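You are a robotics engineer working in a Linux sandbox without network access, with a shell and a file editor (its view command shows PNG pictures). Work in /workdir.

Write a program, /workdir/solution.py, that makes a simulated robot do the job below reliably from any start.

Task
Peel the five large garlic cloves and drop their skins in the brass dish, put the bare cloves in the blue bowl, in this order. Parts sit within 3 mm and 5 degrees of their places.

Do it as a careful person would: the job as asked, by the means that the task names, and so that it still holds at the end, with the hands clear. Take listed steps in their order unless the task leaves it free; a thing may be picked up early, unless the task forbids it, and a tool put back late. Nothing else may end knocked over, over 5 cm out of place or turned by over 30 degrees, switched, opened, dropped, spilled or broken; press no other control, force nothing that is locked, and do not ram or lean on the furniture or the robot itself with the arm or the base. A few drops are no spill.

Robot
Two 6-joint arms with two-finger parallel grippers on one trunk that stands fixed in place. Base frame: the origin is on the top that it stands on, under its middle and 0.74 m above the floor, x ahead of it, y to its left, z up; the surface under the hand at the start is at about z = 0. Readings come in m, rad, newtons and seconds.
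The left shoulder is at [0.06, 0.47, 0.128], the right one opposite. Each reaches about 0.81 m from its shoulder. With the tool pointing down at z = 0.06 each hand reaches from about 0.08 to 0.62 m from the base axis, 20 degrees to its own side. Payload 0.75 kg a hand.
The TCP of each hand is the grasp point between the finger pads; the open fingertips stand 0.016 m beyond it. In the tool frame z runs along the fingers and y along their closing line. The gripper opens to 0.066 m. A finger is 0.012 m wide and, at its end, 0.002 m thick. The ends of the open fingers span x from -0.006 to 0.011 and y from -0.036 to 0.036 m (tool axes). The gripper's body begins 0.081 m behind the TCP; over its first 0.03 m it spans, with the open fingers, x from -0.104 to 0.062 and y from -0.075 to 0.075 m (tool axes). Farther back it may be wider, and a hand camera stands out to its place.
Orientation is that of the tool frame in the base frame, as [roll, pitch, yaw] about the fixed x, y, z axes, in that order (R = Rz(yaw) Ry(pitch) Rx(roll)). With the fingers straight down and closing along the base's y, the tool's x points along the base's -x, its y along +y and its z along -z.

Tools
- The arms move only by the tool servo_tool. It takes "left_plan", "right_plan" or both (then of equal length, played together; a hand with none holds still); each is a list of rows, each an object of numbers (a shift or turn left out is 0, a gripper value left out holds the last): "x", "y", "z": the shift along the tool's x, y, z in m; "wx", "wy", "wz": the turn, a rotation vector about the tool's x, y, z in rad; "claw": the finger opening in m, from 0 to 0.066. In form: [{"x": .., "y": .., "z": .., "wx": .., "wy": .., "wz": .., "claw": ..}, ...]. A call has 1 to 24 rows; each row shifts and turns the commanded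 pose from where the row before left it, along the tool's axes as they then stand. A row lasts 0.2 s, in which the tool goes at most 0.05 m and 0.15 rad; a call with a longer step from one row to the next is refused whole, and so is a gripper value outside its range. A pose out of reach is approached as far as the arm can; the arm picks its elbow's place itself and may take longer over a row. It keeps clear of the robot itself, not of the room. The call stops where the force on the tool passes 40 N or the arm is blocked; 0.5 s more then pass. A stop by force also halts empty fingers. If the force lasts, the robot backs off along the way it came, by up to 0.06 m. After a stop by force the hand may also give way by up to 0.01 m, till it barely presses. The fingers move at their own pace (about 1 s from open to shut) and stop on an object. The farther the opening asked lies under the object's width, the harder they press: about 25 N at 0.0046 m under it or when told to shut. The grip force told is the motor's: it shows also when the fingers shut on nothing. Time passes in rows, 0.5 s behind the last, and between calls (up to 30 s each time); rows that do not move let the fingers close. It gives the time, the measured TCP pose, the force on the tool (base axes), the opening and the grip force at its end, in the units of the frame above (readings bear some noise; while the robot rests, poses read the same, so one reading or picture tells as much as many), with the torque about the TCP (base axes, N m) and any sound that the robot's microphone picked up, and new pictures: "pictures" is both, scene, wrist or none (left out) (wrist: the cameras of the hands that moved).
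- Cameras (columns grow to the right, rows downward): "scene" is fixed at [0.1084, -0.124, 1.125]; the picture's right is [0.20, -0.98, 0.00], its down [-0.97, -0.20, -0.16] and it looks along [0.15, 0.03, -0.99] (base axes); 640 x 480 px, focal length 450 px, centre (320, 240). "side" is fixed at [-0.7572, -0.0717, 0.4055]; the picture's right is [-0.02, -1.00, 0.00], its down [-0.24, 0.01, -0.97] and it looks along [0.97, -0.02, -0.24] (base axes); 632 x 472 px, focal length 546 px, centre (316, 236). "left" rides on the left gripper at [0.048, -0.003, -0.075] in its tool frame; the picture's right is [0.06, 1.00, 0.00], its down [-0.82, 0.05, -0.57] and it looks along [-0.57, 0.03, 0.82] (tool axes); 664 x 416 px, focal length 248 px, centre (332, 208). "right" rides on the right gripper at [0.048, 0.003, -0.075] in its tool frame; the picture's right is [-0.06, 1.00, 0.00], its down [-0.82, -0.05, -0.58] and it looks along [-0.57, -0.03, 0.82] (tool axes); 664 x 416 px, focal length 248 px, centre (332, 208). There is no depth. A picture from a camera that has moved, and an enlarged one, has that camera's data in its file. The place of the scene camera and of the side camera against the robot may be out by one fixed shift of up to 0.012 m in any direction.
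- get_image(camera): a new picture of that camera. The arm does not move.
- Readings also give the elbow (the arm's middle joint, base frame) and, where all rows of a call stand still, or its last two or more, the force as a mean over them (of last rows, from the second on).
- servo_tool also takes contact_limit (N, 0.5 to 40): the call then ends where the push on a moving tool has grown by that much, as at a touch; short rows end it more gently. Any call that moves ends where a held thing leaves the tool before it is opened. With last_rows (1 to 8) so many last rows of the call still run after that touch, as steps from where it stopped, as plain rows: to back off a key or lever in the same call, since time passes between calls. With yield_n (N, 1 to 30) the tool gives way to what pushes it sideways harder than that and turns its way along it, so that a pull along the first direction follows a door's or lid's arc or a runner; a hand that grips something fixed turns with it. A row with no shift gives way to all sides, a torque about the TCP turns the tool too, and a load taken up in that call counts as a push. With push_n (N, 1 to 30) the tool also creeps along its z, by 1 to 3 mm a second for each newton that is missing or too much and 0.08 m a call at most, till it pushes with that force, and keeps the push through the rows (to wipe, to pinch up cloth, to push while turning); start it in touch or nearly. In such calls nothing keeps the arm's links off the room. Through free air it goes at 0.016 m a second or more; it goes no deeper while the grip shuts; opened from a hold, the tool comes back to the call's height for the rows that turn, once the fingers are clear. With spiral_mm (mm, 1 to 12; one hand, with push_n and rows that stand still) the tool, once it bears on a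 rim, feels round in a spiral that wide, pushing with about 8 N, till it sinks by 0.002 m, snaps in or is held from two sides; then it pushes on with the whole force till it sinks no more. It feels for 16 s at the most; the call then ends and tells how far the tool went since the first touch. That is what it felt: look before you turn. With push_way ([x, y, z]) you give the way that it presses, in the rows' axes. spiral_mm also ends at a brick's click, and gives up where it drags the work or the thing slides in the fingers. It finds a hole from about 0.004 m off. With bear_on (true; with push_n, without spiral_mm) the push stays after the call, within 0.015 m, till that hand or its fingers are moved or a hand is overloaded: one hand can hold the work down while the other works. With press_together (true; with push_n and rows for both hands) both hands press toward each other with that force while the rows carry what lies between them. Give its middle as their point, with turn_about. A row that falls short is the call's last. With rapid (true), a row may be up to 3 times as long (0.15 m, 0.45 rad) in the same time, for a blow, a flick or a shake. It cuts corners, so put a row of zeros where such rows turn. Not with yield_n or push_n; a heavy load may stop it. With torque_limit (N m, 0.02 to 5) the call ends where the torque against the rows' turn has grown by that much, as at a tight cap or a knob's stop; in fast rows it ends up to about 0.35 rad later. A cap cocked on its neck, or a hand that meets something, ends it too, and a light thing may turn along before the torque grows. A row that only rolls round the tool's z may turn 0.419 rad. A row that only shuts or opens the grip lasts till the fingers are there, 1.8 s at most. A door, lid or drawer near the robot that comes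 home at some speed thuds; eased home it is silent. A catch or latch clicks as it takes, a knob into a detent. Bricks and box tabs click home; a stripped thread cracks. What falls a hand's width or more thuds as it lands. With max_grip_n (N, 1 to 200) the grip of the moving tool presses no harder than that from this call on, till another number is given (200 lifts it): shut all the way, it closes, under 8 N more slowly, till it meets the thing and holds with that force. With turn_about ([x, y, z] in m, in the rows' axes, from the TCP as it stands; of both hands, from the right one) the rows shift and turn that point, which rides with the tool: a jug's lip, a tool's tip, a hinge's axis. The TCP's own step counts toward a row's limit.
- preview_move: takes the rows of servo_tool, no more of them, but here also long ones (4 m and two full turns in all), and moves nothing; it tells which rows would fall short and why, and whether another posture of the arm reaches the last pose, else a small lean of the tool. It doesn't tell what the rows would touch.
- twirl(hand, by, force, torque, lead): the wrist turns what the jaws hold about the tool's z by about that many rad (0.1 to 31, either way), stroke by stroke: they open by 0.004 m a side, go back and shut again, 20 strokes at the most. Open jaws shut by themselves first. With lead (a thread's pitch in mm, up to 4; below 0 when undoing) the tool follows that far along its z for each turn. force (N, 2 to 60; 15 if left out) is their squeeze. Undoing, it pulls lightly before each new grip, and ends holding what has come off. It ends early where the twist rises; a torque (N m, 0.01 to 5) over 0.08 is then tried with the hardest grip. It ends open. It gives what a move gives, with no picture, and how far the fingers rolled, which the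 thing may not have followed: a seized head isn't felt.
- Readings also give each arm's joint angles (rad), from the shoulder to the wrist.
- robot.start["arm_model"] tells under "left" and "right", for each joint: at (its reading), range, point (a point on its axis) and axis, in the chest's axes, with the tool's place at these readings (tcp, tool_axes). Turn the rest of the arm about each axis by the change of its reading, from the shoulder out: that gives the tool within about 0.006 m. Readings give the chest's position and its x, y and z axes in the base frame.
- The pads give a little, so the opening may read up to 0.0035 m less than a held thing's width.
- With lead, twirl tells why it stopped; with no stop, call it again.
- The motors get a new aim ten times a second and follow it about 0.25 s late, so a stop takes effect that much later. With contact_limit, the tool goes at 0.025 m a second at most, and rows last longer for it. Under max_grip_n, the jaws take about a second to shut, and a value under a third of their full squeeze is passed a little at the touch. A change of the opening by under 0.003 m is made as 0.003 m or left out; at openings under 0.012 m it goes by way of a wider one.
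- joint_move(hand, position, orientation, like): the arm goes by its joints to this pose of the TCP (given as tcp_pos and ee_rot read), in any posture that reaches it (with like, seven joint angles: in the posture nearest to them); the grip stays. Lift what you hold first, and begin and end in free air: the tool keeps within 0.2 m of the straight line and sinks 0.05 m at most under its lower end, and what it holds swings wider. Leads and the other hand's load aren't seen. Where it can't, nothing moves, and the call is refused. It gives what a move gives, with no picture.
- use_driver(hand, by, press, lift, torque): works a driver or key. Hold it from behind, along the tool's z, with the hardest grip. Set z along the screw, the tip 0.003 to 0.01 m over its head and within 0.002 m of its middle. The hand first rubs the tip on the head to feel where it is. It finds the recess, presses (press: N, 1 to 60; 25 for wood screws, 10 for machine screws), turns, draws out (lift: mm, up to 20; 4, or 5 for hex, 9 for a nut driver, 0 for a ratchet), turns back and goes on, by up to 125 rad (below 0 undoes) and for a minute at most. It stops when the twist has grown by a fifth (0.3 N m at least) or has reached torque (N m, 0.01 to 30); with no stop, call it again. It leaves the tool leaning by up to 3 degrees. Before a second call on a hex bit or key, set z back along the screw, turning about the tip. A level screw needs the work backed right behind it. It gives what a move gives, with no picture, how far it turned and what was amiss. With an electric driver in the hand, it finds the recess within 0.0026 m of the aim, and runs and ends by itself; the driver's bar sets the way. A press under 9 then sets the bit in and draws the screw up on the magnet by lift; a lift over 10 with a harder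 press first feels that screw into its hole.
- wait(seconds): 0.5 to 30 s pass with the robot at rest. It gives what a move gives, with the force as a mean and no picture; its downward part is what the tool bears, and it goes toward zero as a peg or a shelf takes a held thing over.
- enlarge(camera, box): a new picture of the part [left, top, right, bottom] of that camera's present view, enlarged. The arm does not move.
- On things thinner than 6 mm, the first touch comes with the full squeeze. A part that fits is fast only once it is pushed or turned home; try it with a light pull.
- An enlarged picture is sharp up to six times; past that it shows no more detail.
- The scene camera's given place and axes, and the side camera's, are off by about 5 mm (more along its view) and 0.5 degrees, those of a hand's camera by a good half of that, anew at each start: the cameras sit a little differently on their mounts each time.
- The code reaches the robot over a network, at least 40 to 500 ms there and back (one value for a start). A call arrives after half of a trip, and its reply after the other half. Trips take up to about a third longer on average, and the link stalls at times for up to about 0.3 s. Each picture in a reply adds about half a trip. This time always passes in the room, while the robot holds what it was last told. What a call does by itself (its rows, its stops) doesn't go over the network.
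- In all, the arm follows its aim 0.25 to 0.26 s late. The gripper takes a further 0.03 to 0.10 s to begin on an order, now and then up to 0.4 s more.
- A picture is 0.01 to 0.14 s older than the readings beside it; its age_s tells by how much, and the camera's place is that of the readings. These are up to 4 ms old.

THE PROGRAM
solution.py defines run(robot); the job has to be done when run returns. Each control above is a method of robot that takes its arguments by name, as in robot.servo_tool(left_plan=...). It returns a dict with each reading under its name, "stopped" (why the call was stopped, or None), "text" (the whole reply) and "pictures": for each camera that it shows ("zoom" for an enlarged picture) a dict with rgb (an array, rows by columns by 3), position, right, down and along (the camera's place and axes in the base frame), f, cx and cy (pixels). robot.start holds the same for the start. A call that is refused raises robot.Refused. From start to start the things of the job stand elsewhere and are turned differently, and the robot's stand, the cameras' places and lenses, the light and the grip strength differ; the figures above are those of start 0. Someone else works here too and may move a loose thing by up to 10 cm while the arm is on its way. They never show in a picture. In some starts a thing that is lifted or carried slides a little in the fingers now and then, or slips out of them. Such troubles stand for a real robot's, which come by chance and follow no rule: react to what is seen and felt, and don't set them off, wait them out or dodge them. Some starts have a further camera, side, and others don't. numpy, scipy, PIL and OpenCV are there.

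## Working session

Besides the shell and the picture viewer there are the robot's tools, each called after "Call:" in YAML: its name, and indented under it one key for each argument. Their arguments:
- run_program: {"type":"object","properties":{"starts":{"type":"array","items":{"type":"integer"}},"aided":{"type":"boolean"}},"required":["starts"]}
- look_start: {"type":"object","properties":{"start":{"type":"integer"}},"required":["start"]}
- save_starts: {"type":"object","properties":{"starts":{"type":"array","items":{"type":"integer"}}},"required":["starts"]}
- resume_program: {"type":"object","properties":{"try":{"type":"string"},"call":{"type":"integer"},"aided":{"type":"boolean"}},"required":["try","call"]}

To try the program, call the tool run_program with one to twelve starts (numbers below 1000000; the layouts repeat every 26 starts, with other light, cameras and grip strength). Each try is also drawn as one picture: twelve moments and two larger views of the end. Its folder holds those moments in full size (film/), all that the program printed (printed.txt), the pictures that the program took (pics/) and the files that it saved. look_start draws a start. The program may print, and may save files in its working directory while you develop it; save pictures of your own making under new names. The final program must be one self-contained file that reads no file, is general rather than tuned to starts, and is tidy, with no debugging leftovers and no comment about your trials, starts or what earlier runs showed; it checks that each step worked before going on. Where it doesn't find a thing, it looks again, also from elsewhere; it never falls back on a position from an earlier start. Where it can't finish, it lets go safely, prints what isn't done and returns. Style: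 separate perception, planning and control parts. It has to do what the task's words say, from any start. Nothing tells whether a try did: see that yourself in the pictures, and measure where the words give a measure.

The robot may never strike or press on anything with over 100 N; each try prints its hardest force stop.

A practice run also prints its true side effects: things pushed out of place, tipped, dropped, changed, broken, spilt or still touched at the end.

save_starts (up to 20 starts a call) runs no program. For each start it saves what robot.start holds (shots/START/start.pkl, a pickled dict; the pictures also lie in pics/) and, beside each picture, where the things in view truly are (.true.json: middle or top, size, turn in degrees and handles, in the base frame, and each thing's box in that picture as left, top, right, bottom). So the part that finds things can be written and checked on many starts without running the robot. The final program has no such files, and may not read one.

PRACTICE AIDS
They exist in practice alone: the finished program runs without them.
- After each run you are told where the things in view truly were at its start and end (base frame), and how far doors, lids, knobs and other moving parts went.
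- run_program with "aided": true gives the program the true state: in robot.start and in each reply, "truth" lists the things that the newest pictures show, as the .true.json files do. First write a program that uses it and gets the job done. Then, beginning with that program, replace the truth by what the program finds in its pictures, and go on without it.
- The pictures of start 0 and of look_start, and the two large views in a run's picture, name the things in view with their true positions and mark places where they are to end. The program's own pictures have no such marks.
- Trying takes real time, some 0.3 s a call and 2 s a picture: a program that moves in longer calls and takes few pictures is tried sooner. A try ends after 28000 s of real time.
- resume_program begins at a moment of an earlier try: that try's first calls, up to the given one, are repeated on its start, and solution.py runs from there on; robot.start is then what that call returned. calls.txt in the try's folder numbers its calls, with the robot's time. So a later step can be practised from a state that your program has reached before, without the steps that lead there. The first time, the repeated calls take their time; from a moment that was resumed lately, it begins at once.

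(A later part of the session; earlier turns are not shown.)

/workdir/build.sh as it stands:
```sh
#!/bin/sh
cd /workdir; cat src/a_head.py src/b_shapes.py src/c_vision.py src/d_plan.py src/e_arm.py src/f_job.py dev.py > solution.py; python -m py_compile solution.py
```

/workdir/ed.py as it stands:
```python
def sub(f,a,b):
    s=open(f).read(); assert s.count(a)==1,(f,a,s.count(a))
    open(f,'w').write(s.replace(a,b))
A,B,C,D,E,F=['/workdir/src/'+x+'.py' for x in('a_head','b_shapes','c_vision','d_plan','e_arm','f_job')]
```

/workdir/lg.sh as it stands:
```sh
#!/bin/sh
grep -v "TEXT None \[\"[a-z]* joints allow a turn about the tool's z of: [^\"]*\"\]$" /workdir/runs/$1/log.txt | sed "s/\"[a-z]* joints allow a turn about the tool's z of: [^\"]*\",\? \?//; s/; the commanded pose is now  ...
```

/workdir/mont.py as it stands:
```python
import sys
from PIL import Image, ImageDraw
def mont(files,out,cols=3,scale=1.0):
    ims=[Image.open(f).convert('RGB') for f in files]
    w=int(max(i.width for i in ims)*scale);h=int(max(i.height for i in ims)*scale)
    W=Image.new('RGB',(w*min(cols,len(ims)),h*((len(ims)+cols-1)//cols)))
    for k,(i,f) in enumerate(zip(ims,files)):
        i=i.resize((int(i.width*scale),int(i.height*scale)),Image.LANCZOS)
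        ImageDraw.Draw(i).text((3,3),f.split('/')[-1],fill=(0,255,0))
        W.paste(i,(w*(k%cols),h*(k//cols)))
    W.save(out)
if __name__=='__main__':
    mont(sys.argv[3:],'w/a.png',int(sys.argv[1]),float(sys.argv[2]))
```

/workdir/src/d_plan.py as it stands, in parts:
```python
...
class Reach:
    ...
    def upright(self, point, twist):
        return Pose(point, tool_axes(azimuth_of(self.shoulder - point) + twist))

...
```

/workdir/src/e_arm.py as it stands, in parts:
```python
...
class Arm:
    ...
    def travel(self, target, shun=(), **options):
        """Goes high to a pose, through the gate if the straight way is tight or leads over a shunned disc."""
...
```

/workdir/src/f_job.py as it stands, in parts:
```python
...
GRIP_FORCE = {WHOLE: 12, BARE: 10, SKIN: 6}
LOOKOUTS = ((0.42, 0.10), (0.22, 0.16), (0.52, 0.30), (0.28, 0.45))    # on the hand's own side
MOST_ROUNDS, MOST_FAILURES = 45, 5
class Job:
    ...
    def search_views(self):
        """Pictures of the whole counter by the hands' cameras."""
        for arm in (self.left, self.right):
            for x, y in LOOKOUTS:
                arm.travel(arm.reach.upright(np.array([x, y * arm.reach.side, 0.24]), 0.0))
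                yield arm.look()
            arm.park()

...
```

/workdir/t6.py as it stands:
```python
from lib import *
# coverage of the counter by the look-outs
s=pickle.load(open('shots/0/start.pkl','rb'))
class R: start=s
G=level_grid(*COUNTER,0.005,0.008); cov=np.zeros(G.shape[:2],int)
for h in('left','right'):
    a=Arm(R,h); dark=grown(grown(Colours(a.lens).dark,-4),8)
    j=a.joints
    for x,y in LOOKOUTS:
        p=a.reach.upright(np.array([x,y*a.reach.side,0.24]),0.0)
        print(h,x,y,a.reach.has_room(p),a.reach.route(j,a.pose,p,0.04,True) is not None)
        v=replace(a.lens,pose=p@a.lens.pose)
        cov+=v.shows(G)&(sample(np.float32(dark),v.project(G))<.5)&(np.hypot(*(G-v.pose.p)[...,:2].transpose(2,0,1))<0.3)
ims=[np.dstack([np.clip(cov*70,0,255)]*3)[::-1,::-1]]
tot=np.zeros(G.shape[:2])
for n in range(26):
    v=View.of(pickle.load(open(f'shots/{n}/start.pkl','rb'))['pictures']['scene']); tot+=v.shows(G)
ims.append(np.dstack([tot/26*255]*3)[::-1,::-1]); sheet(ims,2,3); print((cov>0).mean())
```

View /workdir/w/a.png

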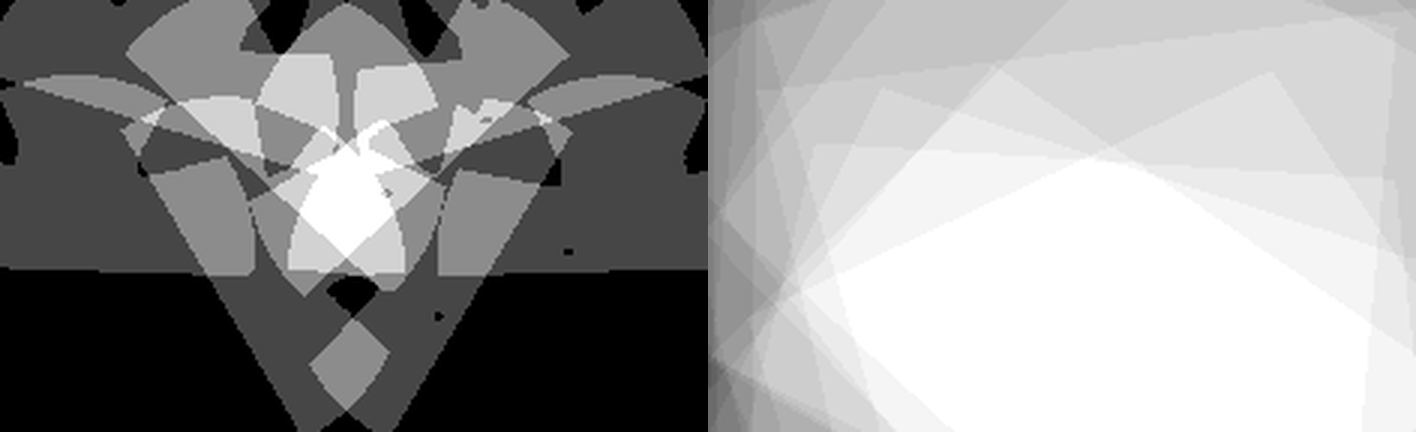

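```bash
cd /workdir && python - <<'EOF'
from ed import *
sub(F,"LOOKOUTS = ((0.42, 0.10), (0.22, 0.16), (0.52, 0.30), (0.28, 0.45))    # on the hand's own side","LOOKOUTS = ((0.42, 0.10, 0.0), (0.52, 0.30, 0.0), (0.22, 0.16, 0.0),       # x, y and twist of the left hand;\n            (0.22, 0.30, -2.3), (0.28, 0.45, 0.0))                          # the right one mirrors them")
sub(F,'''            for x, y in LOOKOUTS:
                arm.travel(arm.reach.upright(np.array([x, y * arm.reach.side, 0.24]), 0.0))''','''            for x, y, twist in LOOKOUTS:
                arm.travel(arm.reach.upright(np.array([x, y * arm.reach.side, 0.24]), twist * arm.reach.side))''')
sub('t6.py','for x,y in','for x,y,t in'); sub('t6.py','0.24]),0.0)','0.24]),t*a.reach.side)')
EOF
python t6.py | tail -11; ./build.sh
```

```text
left 0.42 0.1 True True
left 0.52 0.3 True True
left 0.22 0.16 True True
left 0.22 0.3 True True
left 0.28 0.45 True True
right 0.42 0.1 True True
right 0.52 0.3 True True
right 0.22 0.16 True True
right 0.22 0.3 True True
right 0.28 0.45 True True
0.8565501412429378
```

View /workdir/w/a.png

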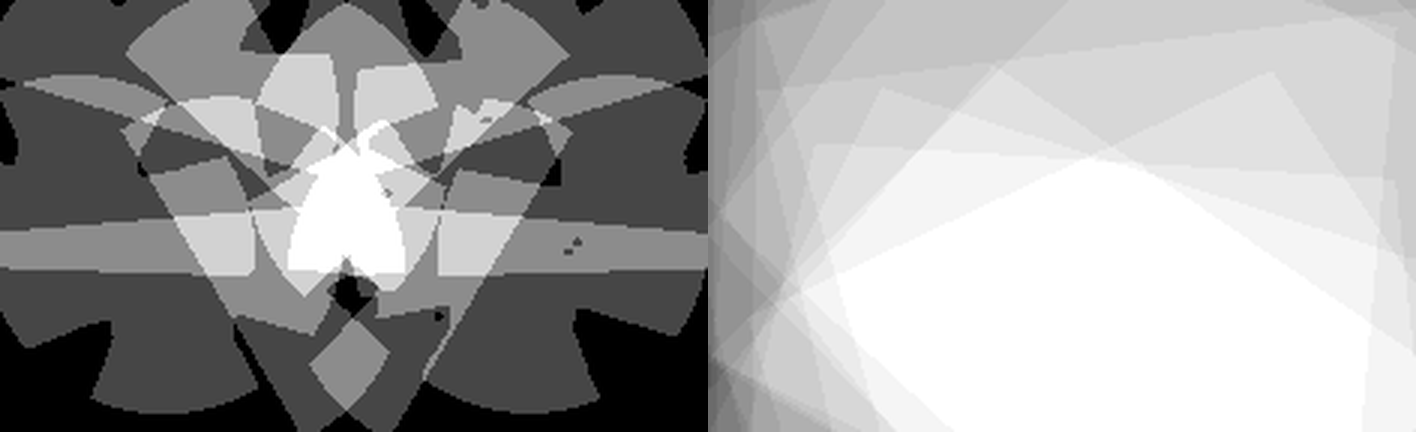

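Call:
run_program:
  starts: [2,19,6,7]
  aided: true

```text
start 2: the program ran to its end; ended at 670 s after 575 calls; force stops 0; side effects: none; picture: runs/012_start2/film.png
truly, at the start (base frame, m): large clove skin middle [0.133, 0.187, 0.01], turned -111.0 degrees; large clove skin middle [0.182, 0.124, 0.01], turned -26.0 degrees; large clove skin middle [0.249, 0.152, 0.01], turned 26.0 degrees; large clove skin middle [0.249, 0.23, 0.01], turned 114.0 degrees; large clove skin middle [0.176, 0.25, 0.01], turned -178.0 degrees; large garlic clove middle [0.148, 0.182, 0.012], turned -111.0 degrees; large garlic clove middle [0.187, 0.139, 0.012], turned -26.0 degrees; large garlic clove middle [0.241, 0.165, 0.012], turned 26.0 degrees; large garlic clove middle [0.236, 0.222, 0.012], turned 114.0 degrees; large garlic clove middle [0.177, 0.235, 0.012], turned -178.0 degrees; brass dish middle [0.12, -0.24, 0.021], turned -90.0 degrees; steel plate middle [0.198, 0.189, 0.007], turned -93.0 degrees
truly, at the end (base frame, m): large clove skin middle [0.117, -0.252, 0.01], turned 21.0 degrees; large clove skin middle [0.132, -0.228, 0.009], turned 3.0 degrees; large clove skin middle [0.08, -0.214, 0.023], turned -112.0 degrees; large clove skin middle [0.154, -0.245, 0.01], turned 67.0 degrees; large clove skin middle [0.132, -0.271, 0.011], turned -7.0 degrees; large garlic clove middle [0.219, -0.028, 0.014], turned -7.0 degrees; large garlic clove middle [0.249, -0.083, 0.015], turned -8.0 degrees; large garlic clove middle [0.194, -0.047, 0.015], turned -132.0 degrees; large garlic clove middle [0.235, -0.049, 0.015], turned -35.0 degrees; large garlic clove middle [0.262, -0.029, 0.015], turned -92.0 degrees; brass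 dish middle [0.12, -0.24, 0.021], turned -90.0 degrees; steel plate middle [0.199, 0.186, 0.007], turned -93.0 degrees
[90] the right hand stopped: stopped in row 10 (right hand): the held thing left the tool; the commanded pose is now the measured one
[125] Trying again: the hand can't line up with the skin
[327] Trying again: the skin was lost from sight
[575] Done: 5 of 5 skins are made out in the brass dish.
[575] Done: 5 of 5 bare cloves are made out in the blue bowl.
calls 575 real 644

start 19: the program ran to its end; ended at 1095 s after 781 calls; force stops 1, the hardest at 44 N; side effects: none; picture: runs/012_start19/film.png
truly, at the start (base frame, m): large clove skin middle [0.005, 0.259, 0.01], turned -112.0 degrees; large clove skin middle [0.053, 0.195, 0.01], turned -27.0 degrees; large clove skin middle [0.121, 0.222, 0.01], turned 26.0 degrees; large clove skin middle [0.122, 0.3, 0.01], turned 113.0 degrees; large clove skin middle [0.049, 0.322, 0.01], turned -179.0 degrees; large garlic clove middle [0.02, 0.254, 0.012], turned -112.0 degrees; large garlic clove middle [0.059, 0.21, 0.012], turned -27.0 degrees; large garlic clove middle [0.113, 0.236, 0.012], turned 26.0 degrees; large garlic clove middle [0.109, 0.293, 0.012], turned 113.0 degrees; large garlic clove middle [0.051, 0.306, 0.012], turned -179.0 degrees; steel plate middle [0.07, 0.26, 0.007], turned -94.0 degrees; peeling bowl middle [0.24, 0.05, 0.04], turned -90.0 degrees
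truly, at the end (base frame, m): large clove skin middle [0.147, -0.146, 0.009], turned 75.0 degrees; large clove skin middle [0.199, -0.014, 0.005], turned -43.0 degrees; large clove skin middle [0.107, -0.101, 0.023], turned 21.0 degrees; large clove skin middle [0.104, -0.127, 0.023], turned 51.0 degrees; large clove skin middle [0.103, -0.153, 0.023], turned 119.0 degrees; large garlic clove middle [0.247, 0.024, 0.016], turned 103.0 degrees; large garlic clove middle [0.234, 0.048, 0.014], turned 26.0 degrees; large garlic clove middle [0.27, 0.053, 0.015], turned 6.0 degrees; large garlic clove middle [0.252, 0.046, 0.014], turned 3.0 degrees; large garlic clove middle [0.225, 0.073, 0.015], turned -69.0 degrees; steel plate middle [0.066, 0.26, 0.007], turned -93.0 degrees; brass dish middle [0.12, -0.14, 0.021], turned -90.0 degrees
[168] Could not put a piece down: the right hand stopped: stopped in row 10 (right hand): the held thing left the tool; the commanded pose is now the measured one
[335] the right hand stopped: stopped in row 7 (right hand): the held thing left the tool; the commanded pose is now the measured one
[360] Trying again: the skin did not come off
[632] Trying again: the left hand stopped: stopped in row 2 (left hand): the force on the tool passed its limit at 44 N (the readings are from after the stop); the commanded po
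[781] Not confirmed: 4 of 5 skins are made out in the brass dish.
[781] Not confirmed: 4 of 5 bare cloves are made out in the blue bowl.
calls 781 real 1054

start 6: the program ran to its end; ended at 948 s after 650 calls; force stops 0; side effects: none; picture: runs/012_start6/film.png
truly, at the start (base frame, m): large clove skin middle [0.119, 0.221, 0.01], turned -83.0 degrees; large clove skin middle [0.191, 0.188, 0.01], turned 2.0 degrees; large clove skin middle [0.238, 0.244, 0.01], turned 54.0 degrees; large clove skin middle [0.202, 0.313, 0.01], turned 141.0 degrees; large clove skin middle [0.127, 0.297, 0.01], turned -151.0 degrees; large garlic clove middle [0.134, 0.224, 0.012], turned -83.0 degrees; large garlic clove middle [0.19, 0.203, 0.012], turned 2.0 degrees; large garlic clove middle [0.225, 0.252, 0.012], turned 54.0 degrees; large garlic clove middle [0.194, 0.3, 0.012], turned 141.0 degrees; large garlic clove middle [0.136, 0.284, 0.012], turned -151.0 degrees; steel plate middle [0.176, 0.252, 0.007], turned -66.0 degrees
truly, at the end (base frame, m): large clove skin middle [0.08, -0.206, 0.009], turned 30.0 degrees; large clove skin middle [0.084, -0.173, 0.009], turned 51.0 degrees; large clove skin middle [0.084, -0.204, 0.012], turned 147.0 degrees; large clove skin middle [0.059, -0.195, 0.01], turned 44.0 degrees; large clove skin middle [0.107, -0.207, 0.009], turned -53.0 degrees; large garlic clove middle [0.173, 0.011, 0.015], turned -6.0 degrees; large garlic clove middle [0.206, -0.005, 0.014], turned -13.0 degrees; large garlic clove middle [0.158, -0.017, 0.015], turned -3.0 degrees; large garlic clove middle [0.185, -0.009, 0.015], turned -10.0 degrees; large garlic clove middle [0.196, 0.023, 0.015], turned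 -35.0 degrees; steel plate middle [0.176, 0.252, 0.007], turned -66.0 degrees; brass dish middle [0.07, -0.19, 0.021], turned -90.0 degrees
[42] Trying again: the clove is not in the left hand as it should be
[71] Trying again: the hand can't line up with the skin
[341] Trying again: the skin was lost from sight
[399] Could not put a piece down: the right hand stopped: stopped in row 7 (right hand): the held thing left the tool; the commanded pose is now the measured one
[466] Trying again: the fingers can't get around the bare clove
[650] Not confirmed: 4 of 5 skins are made out in the brass dish.
[650] Not confirmed: 3 of 5 bare cloves are made out in the blue bowl.
calls 650 real 839

start 7: the program ran to its end; ended at 1486 s after 1084 calls; force stops 0; side effects: none; picture: runs/012_start7/film.png
truly, at the start (base frame, m): large clove skin middle [0.052, 0.185, 0.01], turned -101.0 degrees; large clove skin middle [0.111, 0.132, 0.01], turned -16.0 degrees; large clove skin middle [0.172, 0.17, 0.01], turned 36.0 degrees; large clove skin middle [0.159, 0.247, 0.01], turned 124.0 degrees; large clove skin middle [0.083, 0.255, 0.01], turned -168.0 degrees; large garlic clove middle [0.067, 0.183, 0.012], turned -101.0 degrees; large garlic clove middle [0.114, 0.147, 0.012], turned -16.0 degrees; large garlic clove middle [0.162, 0.182, 0.012], turned 36.0 degrees; large garlic clove middle [0.147, 0.238, 0.012], turned 123.0 degrees; large garlic clove middle [0.087, 0.24, 0.012], turned -169.0 degrees; brass dish middle [0.12, -0.24, 0.021], turned -90.0 degrees; steel plate middle [0.115, 0.198, 0.007], turned -83.0 degrees
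truly, at the end (base frame, m): large clove skin middle [0.407, -0.031, 0.004], turned -91.0 degrees; large clove skin middle [0.123, -0.232, 0.01], turned 22.0 degrees; large clove skin middle [0.148, -0.244, 0.009], turned 43.0 degrees; large clove skin middle [0.109, -0.257, 0.01], turned 3.0 degrees; large clove skin middle [0.136, -0.27, 0.009], turned 38.0 degrees; large garlic clove middle [0.208, -0.045, 0.015], turned 140.0 degrees; large garlic clove middle [0.274, -0.07, 0.015], turned 49.0 degrees; large garlic clove middle [0.243, -0.047, 0.014], turned 15.0 degrees; large garlic clove middle [0.226, -0.075, 0.014], turned -21.0 degrees; large garlic clove middle [0.237, -0.087, 0.015], turned 18.0 degrees; brass dish middle [0.12, -0.24, 0.021], turned -90.0 degrees; steel plate middle [0.115, 0.198, 0.007], turned -83.0 degrees
[50] the right hand stopped: stopped in row 4 (right hand): the held thing left the tool; the commanded pose is now the measured one
[73] Trying again: the skin did not come off
[112] the right hand stopped: stopped in row 7 (right hand): the held thing left the tool; the commanded pose is now the measured one
[146] Trying again: the skin did not come off
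[331] the right hand stopped: stopped in row 10 (right hand): the held thing left the tool; the commanded pose is now the measured one
[371] Trying again: the skin was lost from sight
[411] the right hand stopped: stopped in row 10 (right hand): the held thing left the tool; the commanded pose is now the measured one
[447] Trying again: the skin did not come off
[572] the right hand stopped: stopped in row 6 (right hand): the held thing left the tool; the commanded pose is now the measured one
[590] Trying again: the skin did not come off
[703] Trying again: the right hand stopped: stopped in row 3 (right hand): the held thing left the tool; the commanded pose is now the measured one
[723] Trying again: the skin was lost from sight
[774] Trying again: the fingers missed the skin
[788] Trying again: the hand can't line up with the skin
[801] Trying again: the hand can't line up with the skin
[822] Trying again: the hand can't line up with the skin
[841] Trying again: the hand can't line up with the skin
[860] Trying again: the hand can't line up with the skin
[1084] Not done: one skin is left near [ 0.41 -0.05].
[1084] Not confirmed: 4 of 5 skins are made out in the brass dish.
[1084] Not confirmed: 4 of 5 bare cloves are made out in the blue bowl.
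calls 1084 real 1392
```

```bash
cd /workdir; ./lg.sh 012_start7 190 | sed -n 1,150p
```

```text
[4 4s] >> survey
[5 4s] vessel plate [114.0, 186.0] [0.75, 0.9599999785423279] [0.05000000074505806, 0.03999999910593033]
[5 4s] vessel blue bowl [236.0, -58.0] [1.0, 0.9100000262260437] [0.0, 0.09000000357627869]
[5 4s] vessel brass dish [118.0, -246.0] [1.0, 0.9900000095367432] [0.0, 0.0]
[6 4s] pieces [('u', [144, 230], 30, 0.93), ('u', [159, 173], -53, 0.9), ('u', [111, 139], -105, 0.9), ('u', [63, 175], 172, 0.88), ('u', [83, 233], 105, 0.86)]
[7 4s] pieces []
[8 4s] pieces []
[8 4s] >> pick unpeeled clove[144.0, 230.0, 11.0]
[10 12s] pieces [('u', [67, 216], 98, 0.87), ('u', [46, 153], 172, 0.86), ('u', [129, 218], 38, 0.86), ('s', [156, 160], 'up', 0.74)]
[11 12s] measure u ok mis 0.1 cov 0.92 moved [2.3, 2.2, 5.9] [-1.9, -0.5, 0.2]
[13 16s]   settle l 2 calls, off [0.1, -0.8, -0.3] [0.1, 0.2, 0.2] lag [4.0, -1.0, 1.7] F [0.4, -0.2, 2.5]
[14 16s] measure u ok mis 0.1 cov 0.94 moved [-1.0, 8.3, -4.4] [-3.4, 4.0, 1.1]
[15 18s]   settle l 1 calls, off [0.6, -1.2, 1.2] [-0.3, -0.0, -0.7] lag [4.3, -2.3, 2.8] F [-0.3, -1.1, 3.0]
[16 18s] measure u ok mis 0.1 cov 0.95 moved [2.8, 2.6, -0.5] [0.1, 2.6, 0.4]
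[21 25s]   settle l 5 calls, off [0.1, 0.3, -1.0] [-0.0, -0.2, 0.3] lag [2.6, 4.2, -2.1] F [0.0, 1.4, -1.1]
[22 25s] measure u ok mis 0.1 cov 0.96 moved [0.8, 0.1, 0.4] [3.3, 1.0, 0.3]
[23 28s]   grip l 0.0164 9.4 at [119.8, 220.3, 22.0] q [1.34, -0.06, 2.4, -0.0, 0.8, -1.13]
[24 30s] >> peel
[27 38s] measure u ok mis 0.1 cov 0.97 moved [0.2, -0.2, 1.6] [-4.3, 4.2, -0.7]
[30 43s] measure u ok mis 0.1 cov 0.95 moved [-6.5, -2.8, -0.1] [4.5, -1.3, -7.3]
[31 46s]   settle r 1 calls, off [-3.6, -2.9, 4.0] [0.5, -0.3, 0.3] lag [1.6, -1.2, 1.1] F [0.5, 1.2, 3.4]
[32 46s] measure u ok mis 0.1 cov 0.96 moved [2.0, -1.0, -1.8] [5.9, -1.9, -0.3]
[33 48s]   settle r 1 calls, off [0.1, -0.9, -0.2] [0.1, -0.0, -0.2] lag [2.5, -1.3, 0.9] F [0.7, 1.2, 2.9]
[34 48s] measure u ok mis 0.1 cov 0.96 moved [1.8, -0.1, -1.5] [1.2, -0.4, -0.2]
[35 50s]   grip r 0.0 24.1 at [389.9, -27.5, 135.1] q [0.81, 0.38, 1.48, 0.46, 0.81, 2.31]
[39 56s] measure b NONE
[41 58s] measure u ok mis 0.1 cov 0.97 moved [-0.1, -0.0, -0.2] [0.2, -0.3, -0.1]
[43 60s] measure u ok mis 0.1 cov 0.96 moved [-6.1, -3.1, 1.1] [7.3, -1.6, -7.2]
[45 63s]   settle r 2 calls, off [-0.0, -0.4, 0.4] [0.2, -0.2, -0.1] lag [2.7, -1.6, 0.9] F [1.5, 0.3, 1.9]
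[46 63s] measure u ok mis 0.1 cov 0.96 moved [2.1, -0.7, -3.9] [0.7, -0.7, -0.8]
[47 65s]   settle r 1 calls, off [1.7, -0.7, 0.2] [0.1, 0.1, -0.0] lag [3.1, -3.2, 0.0] F [1.3, 0.1, 3.2]
[48 65s] measure u ok mis 0.1 cov 0.96 moved [1.7, 0.0, -1.0] [1.2, -0.5, -0.1]
[49 68s]   grip r 0.0017 33.3 at [390.0, -29.1, 132.7] q [0.81, 0.38, 1.49, 0.46, 0.81, 2.3]
[50 69s] TEXT stopped in row 4 (right hand): the held thing left the tool ['stopped in row 4 (right hand): the held thing left the tool']
[50 69s] PRINT the right hand stopped: stopped in row 4 (right hand): the held thing left the tool
[52 71s] measure b REJECT mis 1.0 cov 0.47 moved [-2.6, 12.3, -7.9] [0.0, 15.2, 1.9]
[54 73s] measure u ok mis 0.2 cov 0.97 moved [0.1, -0.7, -1.1] [-1.2, 6.5, 0.3]
[56 75s] measure u ok mis 0.1 cov 0.94 moved [-5.0, -2.3, 0.1] [6.3, -4.5, -7.3]
[58 78s]   settle r 2 calls, off [-1.4, -1.3, 3.0] [0.5, -0.3, 0.2] lag [2.0, 0.5, -0.6] F [6.1, 4.1, -0.2]
[59 78s] measure u ok mis 0.1 cov 0.95 moved [1.8, -0.4, -3.1] [2.2, 1.6, -1.2]
[63 84s]   settle r 4 calls, off [0.8, 0.1, -1.0] [0.1, 0.1, -0.0] lag [-0.2, 1.2, 4.4] F [-3.3, -2.3, 0.3]
[64 84s] measure u ok mis 0.1 cov 0.95 moved [2.0, 0.1, -1.8] [-0.1, -0.3, -0.3]
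[66 87s]   settle r 2 calls, off [1.8, 0.8, -0.6] [-0.3, 0.3, -0.1] lag [-2.6, -0.9, 1.3] F [-6.0, -5.9, -0.6]
[67 87s] measure u ok mis 0.1 cov 0.96 moved [0.1, 0.1, -0.2] [-1.5, 1.1, -0.1]
[68 89s]   grip r 0.0 26.1 at [392.3, -28.3, 129.4] q [0.81, 0.39, 1.48, 0.47, 0.81, 2.29]
[72 95s] measure b REJECT mis 0.9 cov 0.51 moved [-3.1, 12.3, -9.9] [0.0, 8.3, 0.2]
[73 97s] PRINT Trying again: the skin did not come off
[75 102s] >> put left plate
[77 105s] vessel plate [96.0, 178.0] [0.44999998807907104, 0.4099999964237213] [0.009999999776482582, 0.019999999552965164]
[79 109s]   settle l 1 calls, off [-1.0, -0.2, 1.7] [-0.3, -0.4, -0.2] lag [1.5, 0.6, 3.4] F [0.9, -1.6, 3.0]
[80 110s]   settle l 1 calls, off [-0.7, 0.9, 0.5] [-0.2, -0.2, -0.0] lag [2.1, -0.4, 4.0] F [0.1, -1.3, 3.9]
[83 117s] >> survey
[84 117s] vessel plate [112.0, 186.0] [0.7900000214576721, 0.949999988079071] [0.05000000074505806, 0.05000000074505806]
[84 117s] vessel blue bowl [236.0, -58.0] [1.0, 0.9100000262260437] [0.0, 0.09000000357627869]
[84 117s] vessel brass dish [118.0, -246.0] [1.0, 0.9900000095367432] [0.0, 0.0]
[85 117s] pieces [('u', [159, 174], -53, 0.89), ('u', [126, 209], -120, 0.9), ('u', [64, 175], 172, 0.9), ('u', [111, 140], -105, 0.9), ('u', [83, 232], 105, 0.86)]
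[86 117s] pieces []
[87 117s] pieces []
[87 117s] >> pick unpeeled clove[159.0, 174.0, 11.0]
[90 130s] pieces [('u', [97, 125], -98, 0.94), ('u', [144, 166], -45, 0.9), ('u', [109, 197], -112, 0.78)]
[91 130s] measure u ok mis 0.1 cov 0.95 moved [2.0, -1.4, 4.8] [-6.5, -4.4, -4.7]
[93 135s]   settle l 2 calls, off [0.4, -0.9, -1.2] [0.2, -0.1, 0.5] lag [2.9, 0.1, 3.8] F [0.3, 0.5, 1.4]
[94 135s] measure u ok mis 0.1 cov 0.95 moved [3.1, 8.1, -1.9] [-1.0, -3.6, 0.7]
[95 137s]   settle l 1 calls, off [-0.6, -1.3, 2.0] [0.1, 0.0, -0.4] lag [2.2, -1.2, 5.8] F [-0.1, -1.3, 3.6]
[96 137s] measure u ok mis 0.1 cov 0.95 moved [1.8, 1.2, 0.7] [-2.4, -4.3, 0.1]
[97 139s]   settle l 1 calls, off [-0.1, 0.6, -0.2] [-0.0, 0.2, 0.1] lag [2.7, -0.9, 5.5] F [-0.1, -1.8, 2.8]
[98 139s] measure u ok mis 0.1 cov 0.96 moved [1.6, 0.7, 0.0] [2.7, -3.8, 0.6]
[99 142s]   grip l 0.0167 9.8 at [141.0, 188.0, 22.7] q [1.29, 0.04, 2.27, -0.0, 0.83, -2.69]
[100 144s] >> peel
[103 154s] measure u ok mis 0.1 cov 0.97 moved [0.2, 0.0, 0.3] [-3.8, 3.5, 0.7]
[106 158s] measure u ok mis 0.1 cov 0.96 moved [-7.5, -2.1, -0.5] [2.0, 0.8, -6.9]
[107 161s]   settle r 1 calls, off [-1.8, -2.3, 3.6] [0.4, -0.7, 0.5] lag [1.0, 0.0, 6.6] F [1.5, 0.4, 2.9]
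[108 161s] measure u ok mis 0.1 cov 0.96 moved [3.3, -0.9, -2.8] [2.0, -0.5, -0.8]
[109 163s]   settle r 1 calls, off [0.4, -0.5, 0.9] [0.1, 0.3, -0.1] lag [1.4, -0.9, 7.0] F [0.8, -0.4, 2.8]
[110 163s] measure u ok mis 0.1 cov 0.96 moved [1.8, -0.4, -1.0] [2.1, -0.6, -0.1]
[111 165s]   grip r 0.0019 33.5 at [389.9, -25.4, 136.2] q [0.81, 0.39, 1.46, 0.46, 0.84, 2.29]
[112 168s] TEXT stopped in row 7 (right hand): the held thing left the tool ['stopped in row 7 (right hand): the held thing left the tool']
[112 168s] PRINT the right hand stopped: stopped in row 7 (right hand): the held thing left the tool
[114 169s] measure b REJECT mis 1.1 cov 0.48 moved [-2.5, 11.3, -9.5] [0.1, 20.9, 2.1]
[116 171s] measure u ok mis 0.1 cov 0.96 moved [-0.3, -1.4, -2.2] [-2.3, 12.9, -2.1]
[118 173s] measure u ok mis 0.1 cov 0.94 moved [-5.3, -2.8, 1.1] [6.7, -3.8, -7.7]
[120 177s]   settle r 2 calls, off [-1.5, -0.7, 2.7] [0.4, -0.4, 0.2] lag [1.1, 1.0, -1.5] F [4.9, 4.9, 1.3]
[121 177s] measure u ok mis 0.1 cov 0.95 moved [1.5, -0.2, -3.9] [0.6, 1.5, -1.3]
[123 181s]   settle r 2 calls, off [-1.5, 1.0, -0.1] [0.2, -0.1, 0.2] lag [3.2, 1.6, 7.3] F [0.7, 1.6, 2.6]
[124 181s] measure u ok mis 0.1 cov 0.94 moved [1.8, 0.3, -2.0] [1.2, -0.3, -0.4]
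[126 183s]   settle r 2 calls, off [0.8, -0.5, 0.2] [-0.2, 0.1, -0.4] lag [1.2, 1.6, 6.4] F [-1.3, -0.7, 1.0]
[127 183s] measure u ok mis 0.1 cov 0.95 moved [0.4, -0.0, 0.1] [-1.6, 0.5, 0.1]
[128 186s]   grip r 0.0 25.6 at [390.3, -27.0, 129.8] q [0.82, 0.38, 1.5, 0.45, 0.78, 2.34]
[132 192s] measure b REJECT mis 0.8 cov 0.51 moved [-2.5, 12.8, -8.2] [-0.1, 7.9, -1.9]
[134 194s] measure u ok mis 0.1 cov 0.95 moved [-0.0, -0.3, -0.6] [1.8, 3.5, 0.5]
[136 196s] measure u ok mis 0.1 cov 0.93 moved [-6.2, -3.4, 3.8] [13.9, -7.8, -6.9]
[137 199s]   settle r 1 calls, off [-5.0, -3.0, 4.1] [0.3, -0.7, 0.5] lag [1.7, 0.1, 7.0] F [1.5, 0.0, 3.2]
[138 199s] measure u ok mis 0.1 cov 0.93 moved [1.6, -0.1, -3.3] [4.2, -0.3, -0.9]
[139 201s]   settle r 1 calls, off [-0.3, -0.9, 0.2] [-0.0, 0.2, -0.1] lag [2.6, 0.1, 7.3] F [1.0, 1.1, 3.1]
[140 201s] measure u ok mis 0.1 cov 0.93 moved [2.0, 0.2, -2.9] [-1.3, 0.1, -0.7]
[141 203s]   grip r 0.0 25.4 at [389.1, -27.3, 134.2] q [0.82, 0.38, 1.49, 0.45, 0.8, 2.33]
[145 209s] measure b REJECT mis 0.8 cov 0.53 moved [-3.0, 12.9, -8.6] [-0.2, 4.3, -1.7]
[146 211s] PRINT Trying again: the skin did not come off
[148 216s] >> put left plate
[150 218s] vessel plate [96.0, 172.0] [0.4699999988079071, 0.4099999964237213] [0.029999999329447746, 0.009999999776482582]
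[152 222s]   settle l 1 calls, off [-0.8, 4.1, 5.4] [-0.7, -0.8, -0.1] lag [2.3, 2.4, 5.7] F [-0.1, -1.8, 3.2]
[153 224s]   settle l 1 calls, off [-0.3, 0.3, 0.1] [-0.0, 0.1, 0.4] lag [2.4, 2.0, 5.7] F [2.0, -2.3, 3.6]
[156 230s] >> survey
[157 230s] vessel plate [114.0, 186.0] [0.7699999809265137, 0.949999988079071] [0.05000000074505806, 0.05000000074505806]
[157 230s] vessel blue bowl [236.0, -58.0] [1.0, 0.9100000262260437] [-0.0, 0.09000000357627869]
[157 230s] vessel brass dish [118.0, -246.0] [1.0, 0.9900000095367432] [0.0, 0.0]
[158 230s] pieces [('u', [125, 209], -120, 0.93), ('u', [146, 146], -120, 0.92), ('u', [111, 139], -105, 0.91), ('u', [63, 175], 172, 0.87), ('u', [83, 231], 105, 0.84)]
[159 230s] pieces []
[160 230s] pieces []
[160 230s] >> pick unpeeled clove[125.0, 209.0, 11.0]
[162 236s] pieces [('u', [109, 203], -120, 0.96), ('u', [65, 221], 105, 0.86), ('u', [137, 141], -112, 0.79)]
[163 236s] measure u ok mis 0.1 cov 0.94 moved [0.2, -1.3, 3.1] [-19.5, -3.2, 0.3]
[165 240s]   settle l 2 calls, off [0.1, 0.7, -0.9] [0.0, -0.1, -0.1] lag [2.1, 2.0, 5.1] F [0.5, -1.5, 3.7]
[166 240s] measure u ok mis 0.1 cov 0.94 moved [5.8, 4.8, 0.5] [-15.7, -1.8, 0.7]
[167 242s]   settle l 1 calls, off [-0.6, 0.2, 0.6] [0.2, 0.1, 0.1] lag [2.0, 1.3, 5.7] F [0.0, -2.3, 3.3]
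[168 242s] measure u ok mis 0.1 cov 0.94 moved [2.3, 1.4, 0.2] [-13.8, -0.9, 0.2]
[175 251s]   settle l 7 calls, off [0.3, -1.3, -1.0] [0.3, 0.1, -0.1] lag [0.7, 7.4, 0.3] F [-2.1, 1.4, -1.1]
[176 251s] measure u ok mis 0.1 cov 0.94 moved [1.1, 0.0, 0.3] [-15.0, -1.2, -0.1]
[177 253s]   settle l 1 calls, off [-0.4, -1.2, -0.6] [0.1, 0.1, -0.3] lag [-0.5, 7.7, -0.3] F [-1.5, 3.2, -1.0]
[178 253s] measure u ok mis 0.1 cov 0.94 moved [-0.4, -0.1, 0.0] [-16.3, -1.3, -0.5]
[179 256s]   grip l 0.0172 9.8 at [125.6, 223.1, 24.3] q [1.31, -0.07, 2.4, 0.0, 0.81, 2.4]
[180 258s] >> peel
[182 261s] measure u ok mis 0.1 cov 0.95 moved [0.1, -0.1, 0.4] [-1.9, -2.0, 0.4]
[185 265s] measure u ok mis 0.1 cov 0.94 moved [-7.2, -1.4, -2.2] [4.3, 4.1, -6.4]
[187 269s]   settle r 2 calls, off [1.8, -1.4, -1.9] [0.0, 0.1, -0.5] lag [3.4, -0.0, 3.4] F [2.3, 2.3, 3.0]
[188 269s] measure u ok mis 0.1 cov 0.94 moved [4.0, -1.3, -3.2] [-0.9, 0.4, -0.5]
[190 272s]   settle r 2 calls, off [0.6, 0.6, -0.9] [-0.2, 0.1, -0.1] lag [1.9, -0.6, 6.0] F [-0.8, -0.8, 1.9]
[191 272s] measure u ok mis 0.2 cov 0.94 moved [1.0, -0.0, -0.5] [0.9, -0.2, -0.1]
[194 276s]   settle r 3 calls, off [-0.1, 0.2, -0.8] [-0.1, 0.1, -0.0] lag [-0.9, 0.1, 0.9] F [-6.7, -6.0, -1.7]
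[195 276s] measure u ok mis 0.2 cov 0.94 moved [0.1, 0.1, -0.2] [0.8, -0.0, 0.0]
[196 278s]   grip r 0.0026 32.9 at [391.9, -21.4, 135.6] q [0.81, 0.4, 1.45, 0.47, 0.83, 2.28]
[197 281s] TEXT None ['heard: pop']
[200 284s] measure b ok mis 0.3 cov 0.94 moved [-0.1, -0.7, -1.2] [8.4, 8.9, 0.5]
[201 286s] >> put right brass dish
[205 292s] vessel brass dish [114.0, -244.0] [0.7599999904632568, 0.4300000071525574] [0.0, 0.0]
[207 295s]   settle r 1 calls, off [-1.0, -1.0, 0.5] [0.2, -0.1, 0.4] lag [3.1, 2.1, 1.7] F [1.4, 0.0, 2.8]
[208 297s]   settle r 1 calls, off [-0.2, -0.1, 0.6] [0.1, 0.1, 0.6] lag [3.2, 2.3, 2.3] F [0.6, 1.7, 3.5]
[212 304s] >> put left plate
[214 307s] vessel plate [96.0, 176.0] [0.47999998927116394, 0.4099999964237213] [0.009999999776482582, 0.029999999329447746]
[216 311s]   settle l 1 calls, off [1.0, 1.0, 4.6] [-0.7, -0.3, -0.1] lag [2.3, 3.3, 5.9] F [0.6, -1.1, 4.0]
[217 313s]   settle l 1 calls, off [-0.1, 0.2, 0.1] [-0.2, -0.3, -0.0] lag [2.5, 3.1, 6.0] F [0.8, -2.0, 3.5]
[220 320s] >> survey
[221 320s] vessel plate [112.0, 186.0] [0.7699999809265137, 0.9599999785423279] [0.05999999865889549, 0.03999999910593033]
[221 320s] vessel blue bowl [236.0, -58.0] [1.0, 0.9100000262260437] [0.0, 0.09000000357627869]
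[221 320s] vessel brass dish [118.0, -246.0] [1.0, 1.0] [0.0, 0.0]
[222 320s] pieces [('u', [146, 147], -120, 0.9), ('u', [111, 140], -105, 0.9), ('u', [64, 175], 172, 0.88), ('u', [83, 232], 105, 0.86), ('b', [128, 203], -120, 0.84)]
[223 320s] pieces []
[224 320s] pieces [('s', [108, -251], 'up', 0.93)]
[224 320s] >> pick unpeeled clove[146.0, 147.0, 11.0]
[226 325s] pieces [('u', [132, 139], -112, 0.94), ('b', [109, 194], -120, 0.95), ('u', [96, 129], -98, 0.86), ('u', [46, 161], 172, 0.86), ('u', [61, 220], 105, 0.76)]
```

```bash
cd /workdir && r=runs/012_start7; python mont.py 3 0.9 $r/d0034_m.jpg $r/d0048_m.jpg $r/d0067_m.jpg $r/d0110_m.jpg $r/d0127_m.jpg $r/d0140_m.jpg $r/d0195_m.jpg $r/d0039*.jpg $r/d0052*.jpg; for s in 2 19 6 7; do echo == $s; ./lg.sh 012_start$s 120 | grep -E "grip r|heard|PRINT|measure b (REJ|NONE)"; done
```

```text
== 2
[36 36s]   grip r 0.0025 28.1 at [399.2, -22.2, 146.8] q [0.79, 0.42, 1.38, 0.48, 0.9, 2.25]
[37 39s] TEXT None ['heard: pop']
[89 99s]   grip r 0.0023 28.2 at [401.9, -20.5, 147.7] q [0.78, 0.45, 1.32, 0.52, 0.98, 2.13]
[90 102s] TEXT stopped in row 10 (right hand): the held thing left the tool ['heard: pop', 'stopped in row 10 (right han
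[90 102s] PRINT the right hand stopped: stopped in row 10 (right hand): the held thing left the tool
[125 147s] PRINT Trying again: the hand can't line up with the skin
[164 187s]   grip r 0.0022 27.9 at [396.4, -16.7, 152.5] q [0.81, 0.41, 1.38, 0.45, 0.89, 2.32]
[165 190s] TEXT None ['heard: pop']
[225 265s]   grip r 0.0023 28.0 at [395.5, -20.7, 148.5] q [0.81, 0.4, 1.4, 0.45, 0.88, 2.3]
[226 268s] TEXT None ['heard: pop']
[283 339s]   grip r 0.002 27.4 at [397.4, -16.2, 152.4] q [0.81, 0.42, 1.36, 0.47, 0.91, 2.28]
[284 342s] TEXT None ['heard: pop']
[327 392s] PRINT Trying again: the skin was lost from sight
[365 431s]   grip r 0.0181 4.3 at [409.1, -58.1, 19.5] q [0.87, 0.77, 1.08, -0.0, 1.3, -1.16]
[575 670s] PRINT Done: 5 of 5 skins are made out in the brass dish.
[575 670s] PRINT Done: 5 of 5 bare cloves are made out in the blue bowl.
== 19
[37 55s]   grip r 0.0 25.7 at [403.7, -16.6, 175.0] q [0.77, 0.46, 1.22, 0.5, 1.07, 2.17]
[41 61s] measure b NONE
[59 81s]   grip r 0.0 25.8 at [406.0, -19.3, 174.5] q [0.77, 0.45, 1.23, 0.5, 1.06, 2.17]
[63 87s] measure b NONE
[78 104s]   grip r 0.0021 33.2 at [405.9, -21.1, 171.8] q [0.77, 0.45, 1.25, 0.49, 1.05, 2.18]
[79 107s] TEXT None ['heard: pop']
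[140 193s]   grip r 0.0 25.2 at [409.3, -22.6, 175.6] q [0.76, 0.46, 1.22, 0.51, 1.08, 2.13]
[144 199s] measure b NONE
[162 219s]   grip r 0.0023 33.2 at [407.4, -22.1, 171.6] q [0.76, 0.46, 1.23, 0.51, 1.08, 2.14]
[163 222s] TEXT None ['heard: pop']
[168 230s] TEXT stopped in row 10 (right hand): the held thing left the tool ['heard: thud', 'stopped in row 10 (right h
[168 230s] PRINT Could not put a piece down: the right hand stopped: stopped in row 10 (right hand): the held thing left
[250 359s]   grip r 0.0021 32.9 at [405.6, -19.4, 179.6] q [0.76, 0.46, 1.2, 0.51, 1.11, 2.13]
[251 362s] TEXT None ['heard: pop']
[317 466s]   grip r 0.0 24.8 at [402.3, -17.5, 180.9] q [0.78, 0.44, 1.23, 0.49, 1.07, 2.2]
[321 472s] measure b NONE
[334 486s]   grip r 0.0019 33.5 at [402.9, -19.3, 178.6] q [0.78, 0.44, 1.24, 0.48, 1.06, 2.21]
[335 489s] PRINT the right hand stopped: stopped in row 7 (right hand): the held thing left the tool
[337 490s] measure b REJECT mis 0.8 cov 0.5 moved [-2.6, 11.6, -10.1] [0.1, 17.7, 0.8]
[355 510s]   grip r 0.0 25.6 at [401.3, -24.9, 168.1] q [0.78, 0.41, 1.31, 0.48, 1.0, 2.23]
[359 516s] measure b REJECT mis 1.1 cov 0.48 moved [-1.6, 11.6, -4.1] [0.1, 1.8, 5.0]
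[360 518s] PRINT Trying again: the skin did not come off
[438 643s]   grip r 0.0022 32.9 at [404.2, -18.7, 174.4] q [0.77, 0.46, 1.22, 0.5, 1.08, 2.15]
[439 646s] TEXT None ['heard: pop']
[506 741s]   grip r 0.0027 33.0 at [405.3, -19.4, 174.2] q [0.78, 0.44, 1.25, 0.49, 1.04, 2.2]
[507 744s] TEXT None ['heard: pop']
[632 901s] PRINT Trying again: the left hand stopped: stopped in row 2 (left hand): the force on the tool passed its lim
[781 1095s] PRINT Not confirmed: 4 of 5 skins are made out in the brass dish.
[781 1095s] PRINT Not confirmed: 4 of 5 bare cloves are made out in the blue bowl.
== 6
[36 56s]   grip r 0.0024 24.1 at [395.1, -28.5, 134.7] q [0.77, 0.44, 1.4, 0.54, 0.94, 2.09]
[37 58s] TEXT None ['heard: pop']
[40 62s] measure b REJECT mis 0.7 cov 0.72 moved [0.2, -0.5, -2.8] [1.1, 7.4, 0.8]
[41 64s] TEXT None ['heard: thud']
[42 64s] PRINT Trying again: the clove is not in the left hand as it should be
[71 113s] PRINT Trying again: the hand can't line up with the skin
[105 158s]   grip r 0.0026 23.7 at [396.1, -27.9, 133.3] q [0.77, 0.44, 1.39, 0.55, 0.95, 2.06]
[107 163s] TEXT None ['heard: pop']
[189 294s]   grip r 0.0024 24.1 at [397.0, -26.9, 133.4] q [0.77, 0.45, 1.38, 0.55, 0.96, 2.06]
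[190 297s] TEXT None ['heard: pop']
[246 383s]   grip r 0.0029 24.1 at [394.9, -24.6, 129.6] q [0.78, 0.44, 1.41, 0.55, 0.91, 2.09]
[247 386s] TEXT None ['heard: pop']
[302 468s]   grip r 0.0027 24.2 at [395.1, -26.0, 131.0] q [0.77, 0.44, 1.4, 0.55, 0.93, 2.08]
[303 471s] TEXT None ['heard: pop']
[341 530s] PRINT Trying again: the skin was lost from sight
[393 613s]   grip r 0.0176 4.9 at [411.8, -53.6, 24.6] q [0.87, 0.79, 1.03, -0.0, 1.32, 2.06]
[399 624s] PRINT Could not put a piece down: the right hand stopped: stopped in row 7 (right hand): the held thing left 
[466 702s] PRINT Trying again: the fingers can't get around the bare clove
[650 948s] PRINT Not confirmed: 4 of 5 skins are made out in the brass dish.
[650 948s] PRINT Not confirmed: 3 of 5 bare cloves are made out in the blue bowl.
== 7
[35 50s]   grip r 0.0 24.1 at [389.9, -27.5, 135.1] q [0.81, 0.38, 1.48, 0.46, 0.81, 2.31]
[39 56s] measure b NONE
[49 68s]   grip r 0.0017 33.3 at [390.0, -29.1, 132.7] q [0.81, 0.38, 1.49, 0.46, 0.81, 2.3]
[50 69s] PRINT the right hand stopped: stopped in row 4 (right hand): the held thing left the tool
[52 71s] measure b REJECT mis 1.0 cov 0.47 moved [-2.6, 12.3, -7.9] [0.0, 15.2, 1.9]
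[68 89s]   grip r 0.0 26.1 at [392.3, -28.3, 129.4] q [0.81, 0.39, 1.48, 0.47, 0.81, 2.29]
[72 95s] measure b REJECT mis 0.9 cov 0.51 moved [-3.1, 12.3, -9.9] [0.0, 8.3, 0.2]
[73 97s] PRINT Trying again: the skin did not come off
[111 165s]   grip r 0.0019 33.5 at [389.9, -25.4, 136.2] q [0.81, 0.39, 1.46, 0.46, 0.84, 2.29]
[112 168s] PRINT the right hand stopped: stopped in row 7 (right hand): the held thing left the tool
[114 169s] measure b REJECT mis 1.1 cov 0.48 moved [-2.5, 11.3, -9.5] [0.1, 20.9, 2.1]
[128 186s]   grip r 0.0 25.6 at [390.3, -27.0, 129.8] q [0.82, 0.38, 1.5, 0.45, 0.78, 2.34]
[132 192s] measure b REJECT mis 0.8 cov 0.51 moved [-2.5, 12.8, -8.2] [-0.1, 7.9, -1.9]
[141 203s]   grip r 0.0 25.4 at [389.1, -27.3, 134.2] q [0.82, 0.38, 1.49, 0.45, 0.8, 2.33]
[145 209s] measure b REJECT mis 0.8 cov 0.53 moved [-3.0, 12.9, -8.6] [-0.2, 4.3, -1.7]
[146 211s] PRINT Trying again: the skin did not come off
[196 278s]   grip r 0.0026 32.9 at [391.9, -21.4, 135.6] q [0.81, 0.4, 1.45, 0.47, 0.83, 2.28]
[197 281s] TEXT None ['heard: pop']
[250 357s]   grip r 0.0022 33.1 at [390.1, -19.4, 137.7] q [0.82, 0.4, 1.44, 0.47, 0.84, 2.28]
[251 360s] TEXT None ['heard: pop']
[299 434s]   grip r 0.0 24.5 at [388.0, -20.2, 139.0] q [0.83, 0.39, 1.45, 0.45, 0.83, 2.32]
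[303 439s] measure b NONE
[312 450s]   grip r 0.0 25.9 at [388.0, -22.1, 137.9] q [0.82, 0.39, 1.46, 0.45, 0.82, 2.31]
[316 456s] measure b NONE
[330 472s]   grip r 0.0019 33.4 at [388.8, -22.7, 132.7] q [0.83, 0.39, 1.48, 0.45, 0.8, 2.33]
[331 475s] TEXT stopped in row 10 (right hand): the held thing left the tool ['heard: pop', 'stopped in row 10 (right ha
[331 475s] PRINT the right hand stopped: stopped in row 10 (right hand): the held thing left the tool
[371 533s] PRINT Trying again: the skin was lost from sight
[410 583s]   grip r 0.0019 33.2 at [389.3, -21.0, 141.4] q [0.82, 0.4, 1.43, 0.47, 0.86, 2.28]
[411 586s] PRINT the right hand stopped: stopped in row 10 (right hand): the held thing left the tool
[413 587s] measure b REJECT mis 1.2 cov 0.47 moved [-2.5, 11.1, -9.3] [0.6, 24.3, 4.4]
[427 604s]   grip r 0.0 25.5 at [386.0, -23.9, 134.7] q [0.83, 0.37, 1.5, 0.44, 0.78, 2.34]
[431 610s] measure b REJECT mis 1.0 cov 0.51 moved [-2.0, 12.1, -6.6] [-0.0, 7.9, 0.8]
[442 623s]   grip r 0.0 26.3 at [383.1, -24.5, 129.9] q [0.84, 0.37, 1.51, 0.43, 0.77, 2.37]
[446 629s] measure b REJECT mis 0.8 cov 0.51 moved [-1.7, 12.5, -5.4] [0.0, -0.6, 1.0]
[447 631s] PRINT Trying again: the skin did not come off
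[495 694s]   grip r 0.0025 32.7 at [385.6, -19.4, 137.5] q [0.83, 0.39, 1.46, 0.45, 0.82, 2.33]
[496 696s] TEXT None ['heard: pop']
[557 785s]   grip r 0.0 25.4 at [385.7, -22.8, 138.4] q [0.83, 0.37, 1.48, 0.44, 0.8, 2.35]
[561 791s] measure b NONE
[571 803s]   grip r 0.0022 33.0 at [383.7, -21.9, 134.8] q [0.84, 0.37, 1.49, 0.44, 0.79, 2.35]
[572 805s] PRINT the right hand stopped: stopped in row 6 (right hand): the held thing left the tool
[574 806s] measure b REJECT mis 1.0 cov 0.49 moved [-1.5, 11.3, -7.2] [0.3, 15.3, 3.7]
[585 820s]   grip r 0.0 25.7 at [381.6, -22.7, 132.3] q [0.84, 0.37, 1.51, 0.42, 0.77, 2.38]
[589 826s] measure b REJECT mis 1.1 cov 0.5 moved [-1.3, 12.2, -4.4] [-0.0, -2.4, 2.8]
[590 828s] PRINT Trying again: the skin did not come off
[636 889s]   grip r 0.0028 32.8 at [383.6, -20.4, 136.2] q [0.83, 0.38, 1.48, 0.45, 0.81, 2.32]
[637 892s] TEXT None ['heard: pop']
[703 981s] PRINT Trying again: the right hand stopped: stopped in row 3 (right hand): the held thing left the tool
[723 1003s] PRINT Trying again: the skin was lost from sight
[773 1069s]   grip r 0.0 18.2 at [395.4, -54.8, 25.7] q [0.89, 0.74, 1.12, 0.0, 1.28, 0.29]
[774 1071s] PRINT Trying again: the fingers missed the skin
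[788 1085s] PRINT Trying again: the hand can't line up with the skin
[801 1098s] PRINT Trying again: the hand can't line up with the skin
[822 1132s] PRINT Trying again: the hand can't line up with the skin
[841 1157s] PRINT Trying again: the hand can't line up with the skin
[860 1183s] PRINT Trying again: the hand can't line up with the skin
[1084 1486s] PRINT Not done: one skin is left near [ 0.41 -0.05].
[1084 1486s] PRINT Not confirmed: 4 of 5 skins are made out in the brass dish.
[1084 1486s] PRINT Not confirmed: 4 of 5 bare cloves are made out in the blue bowl.
```

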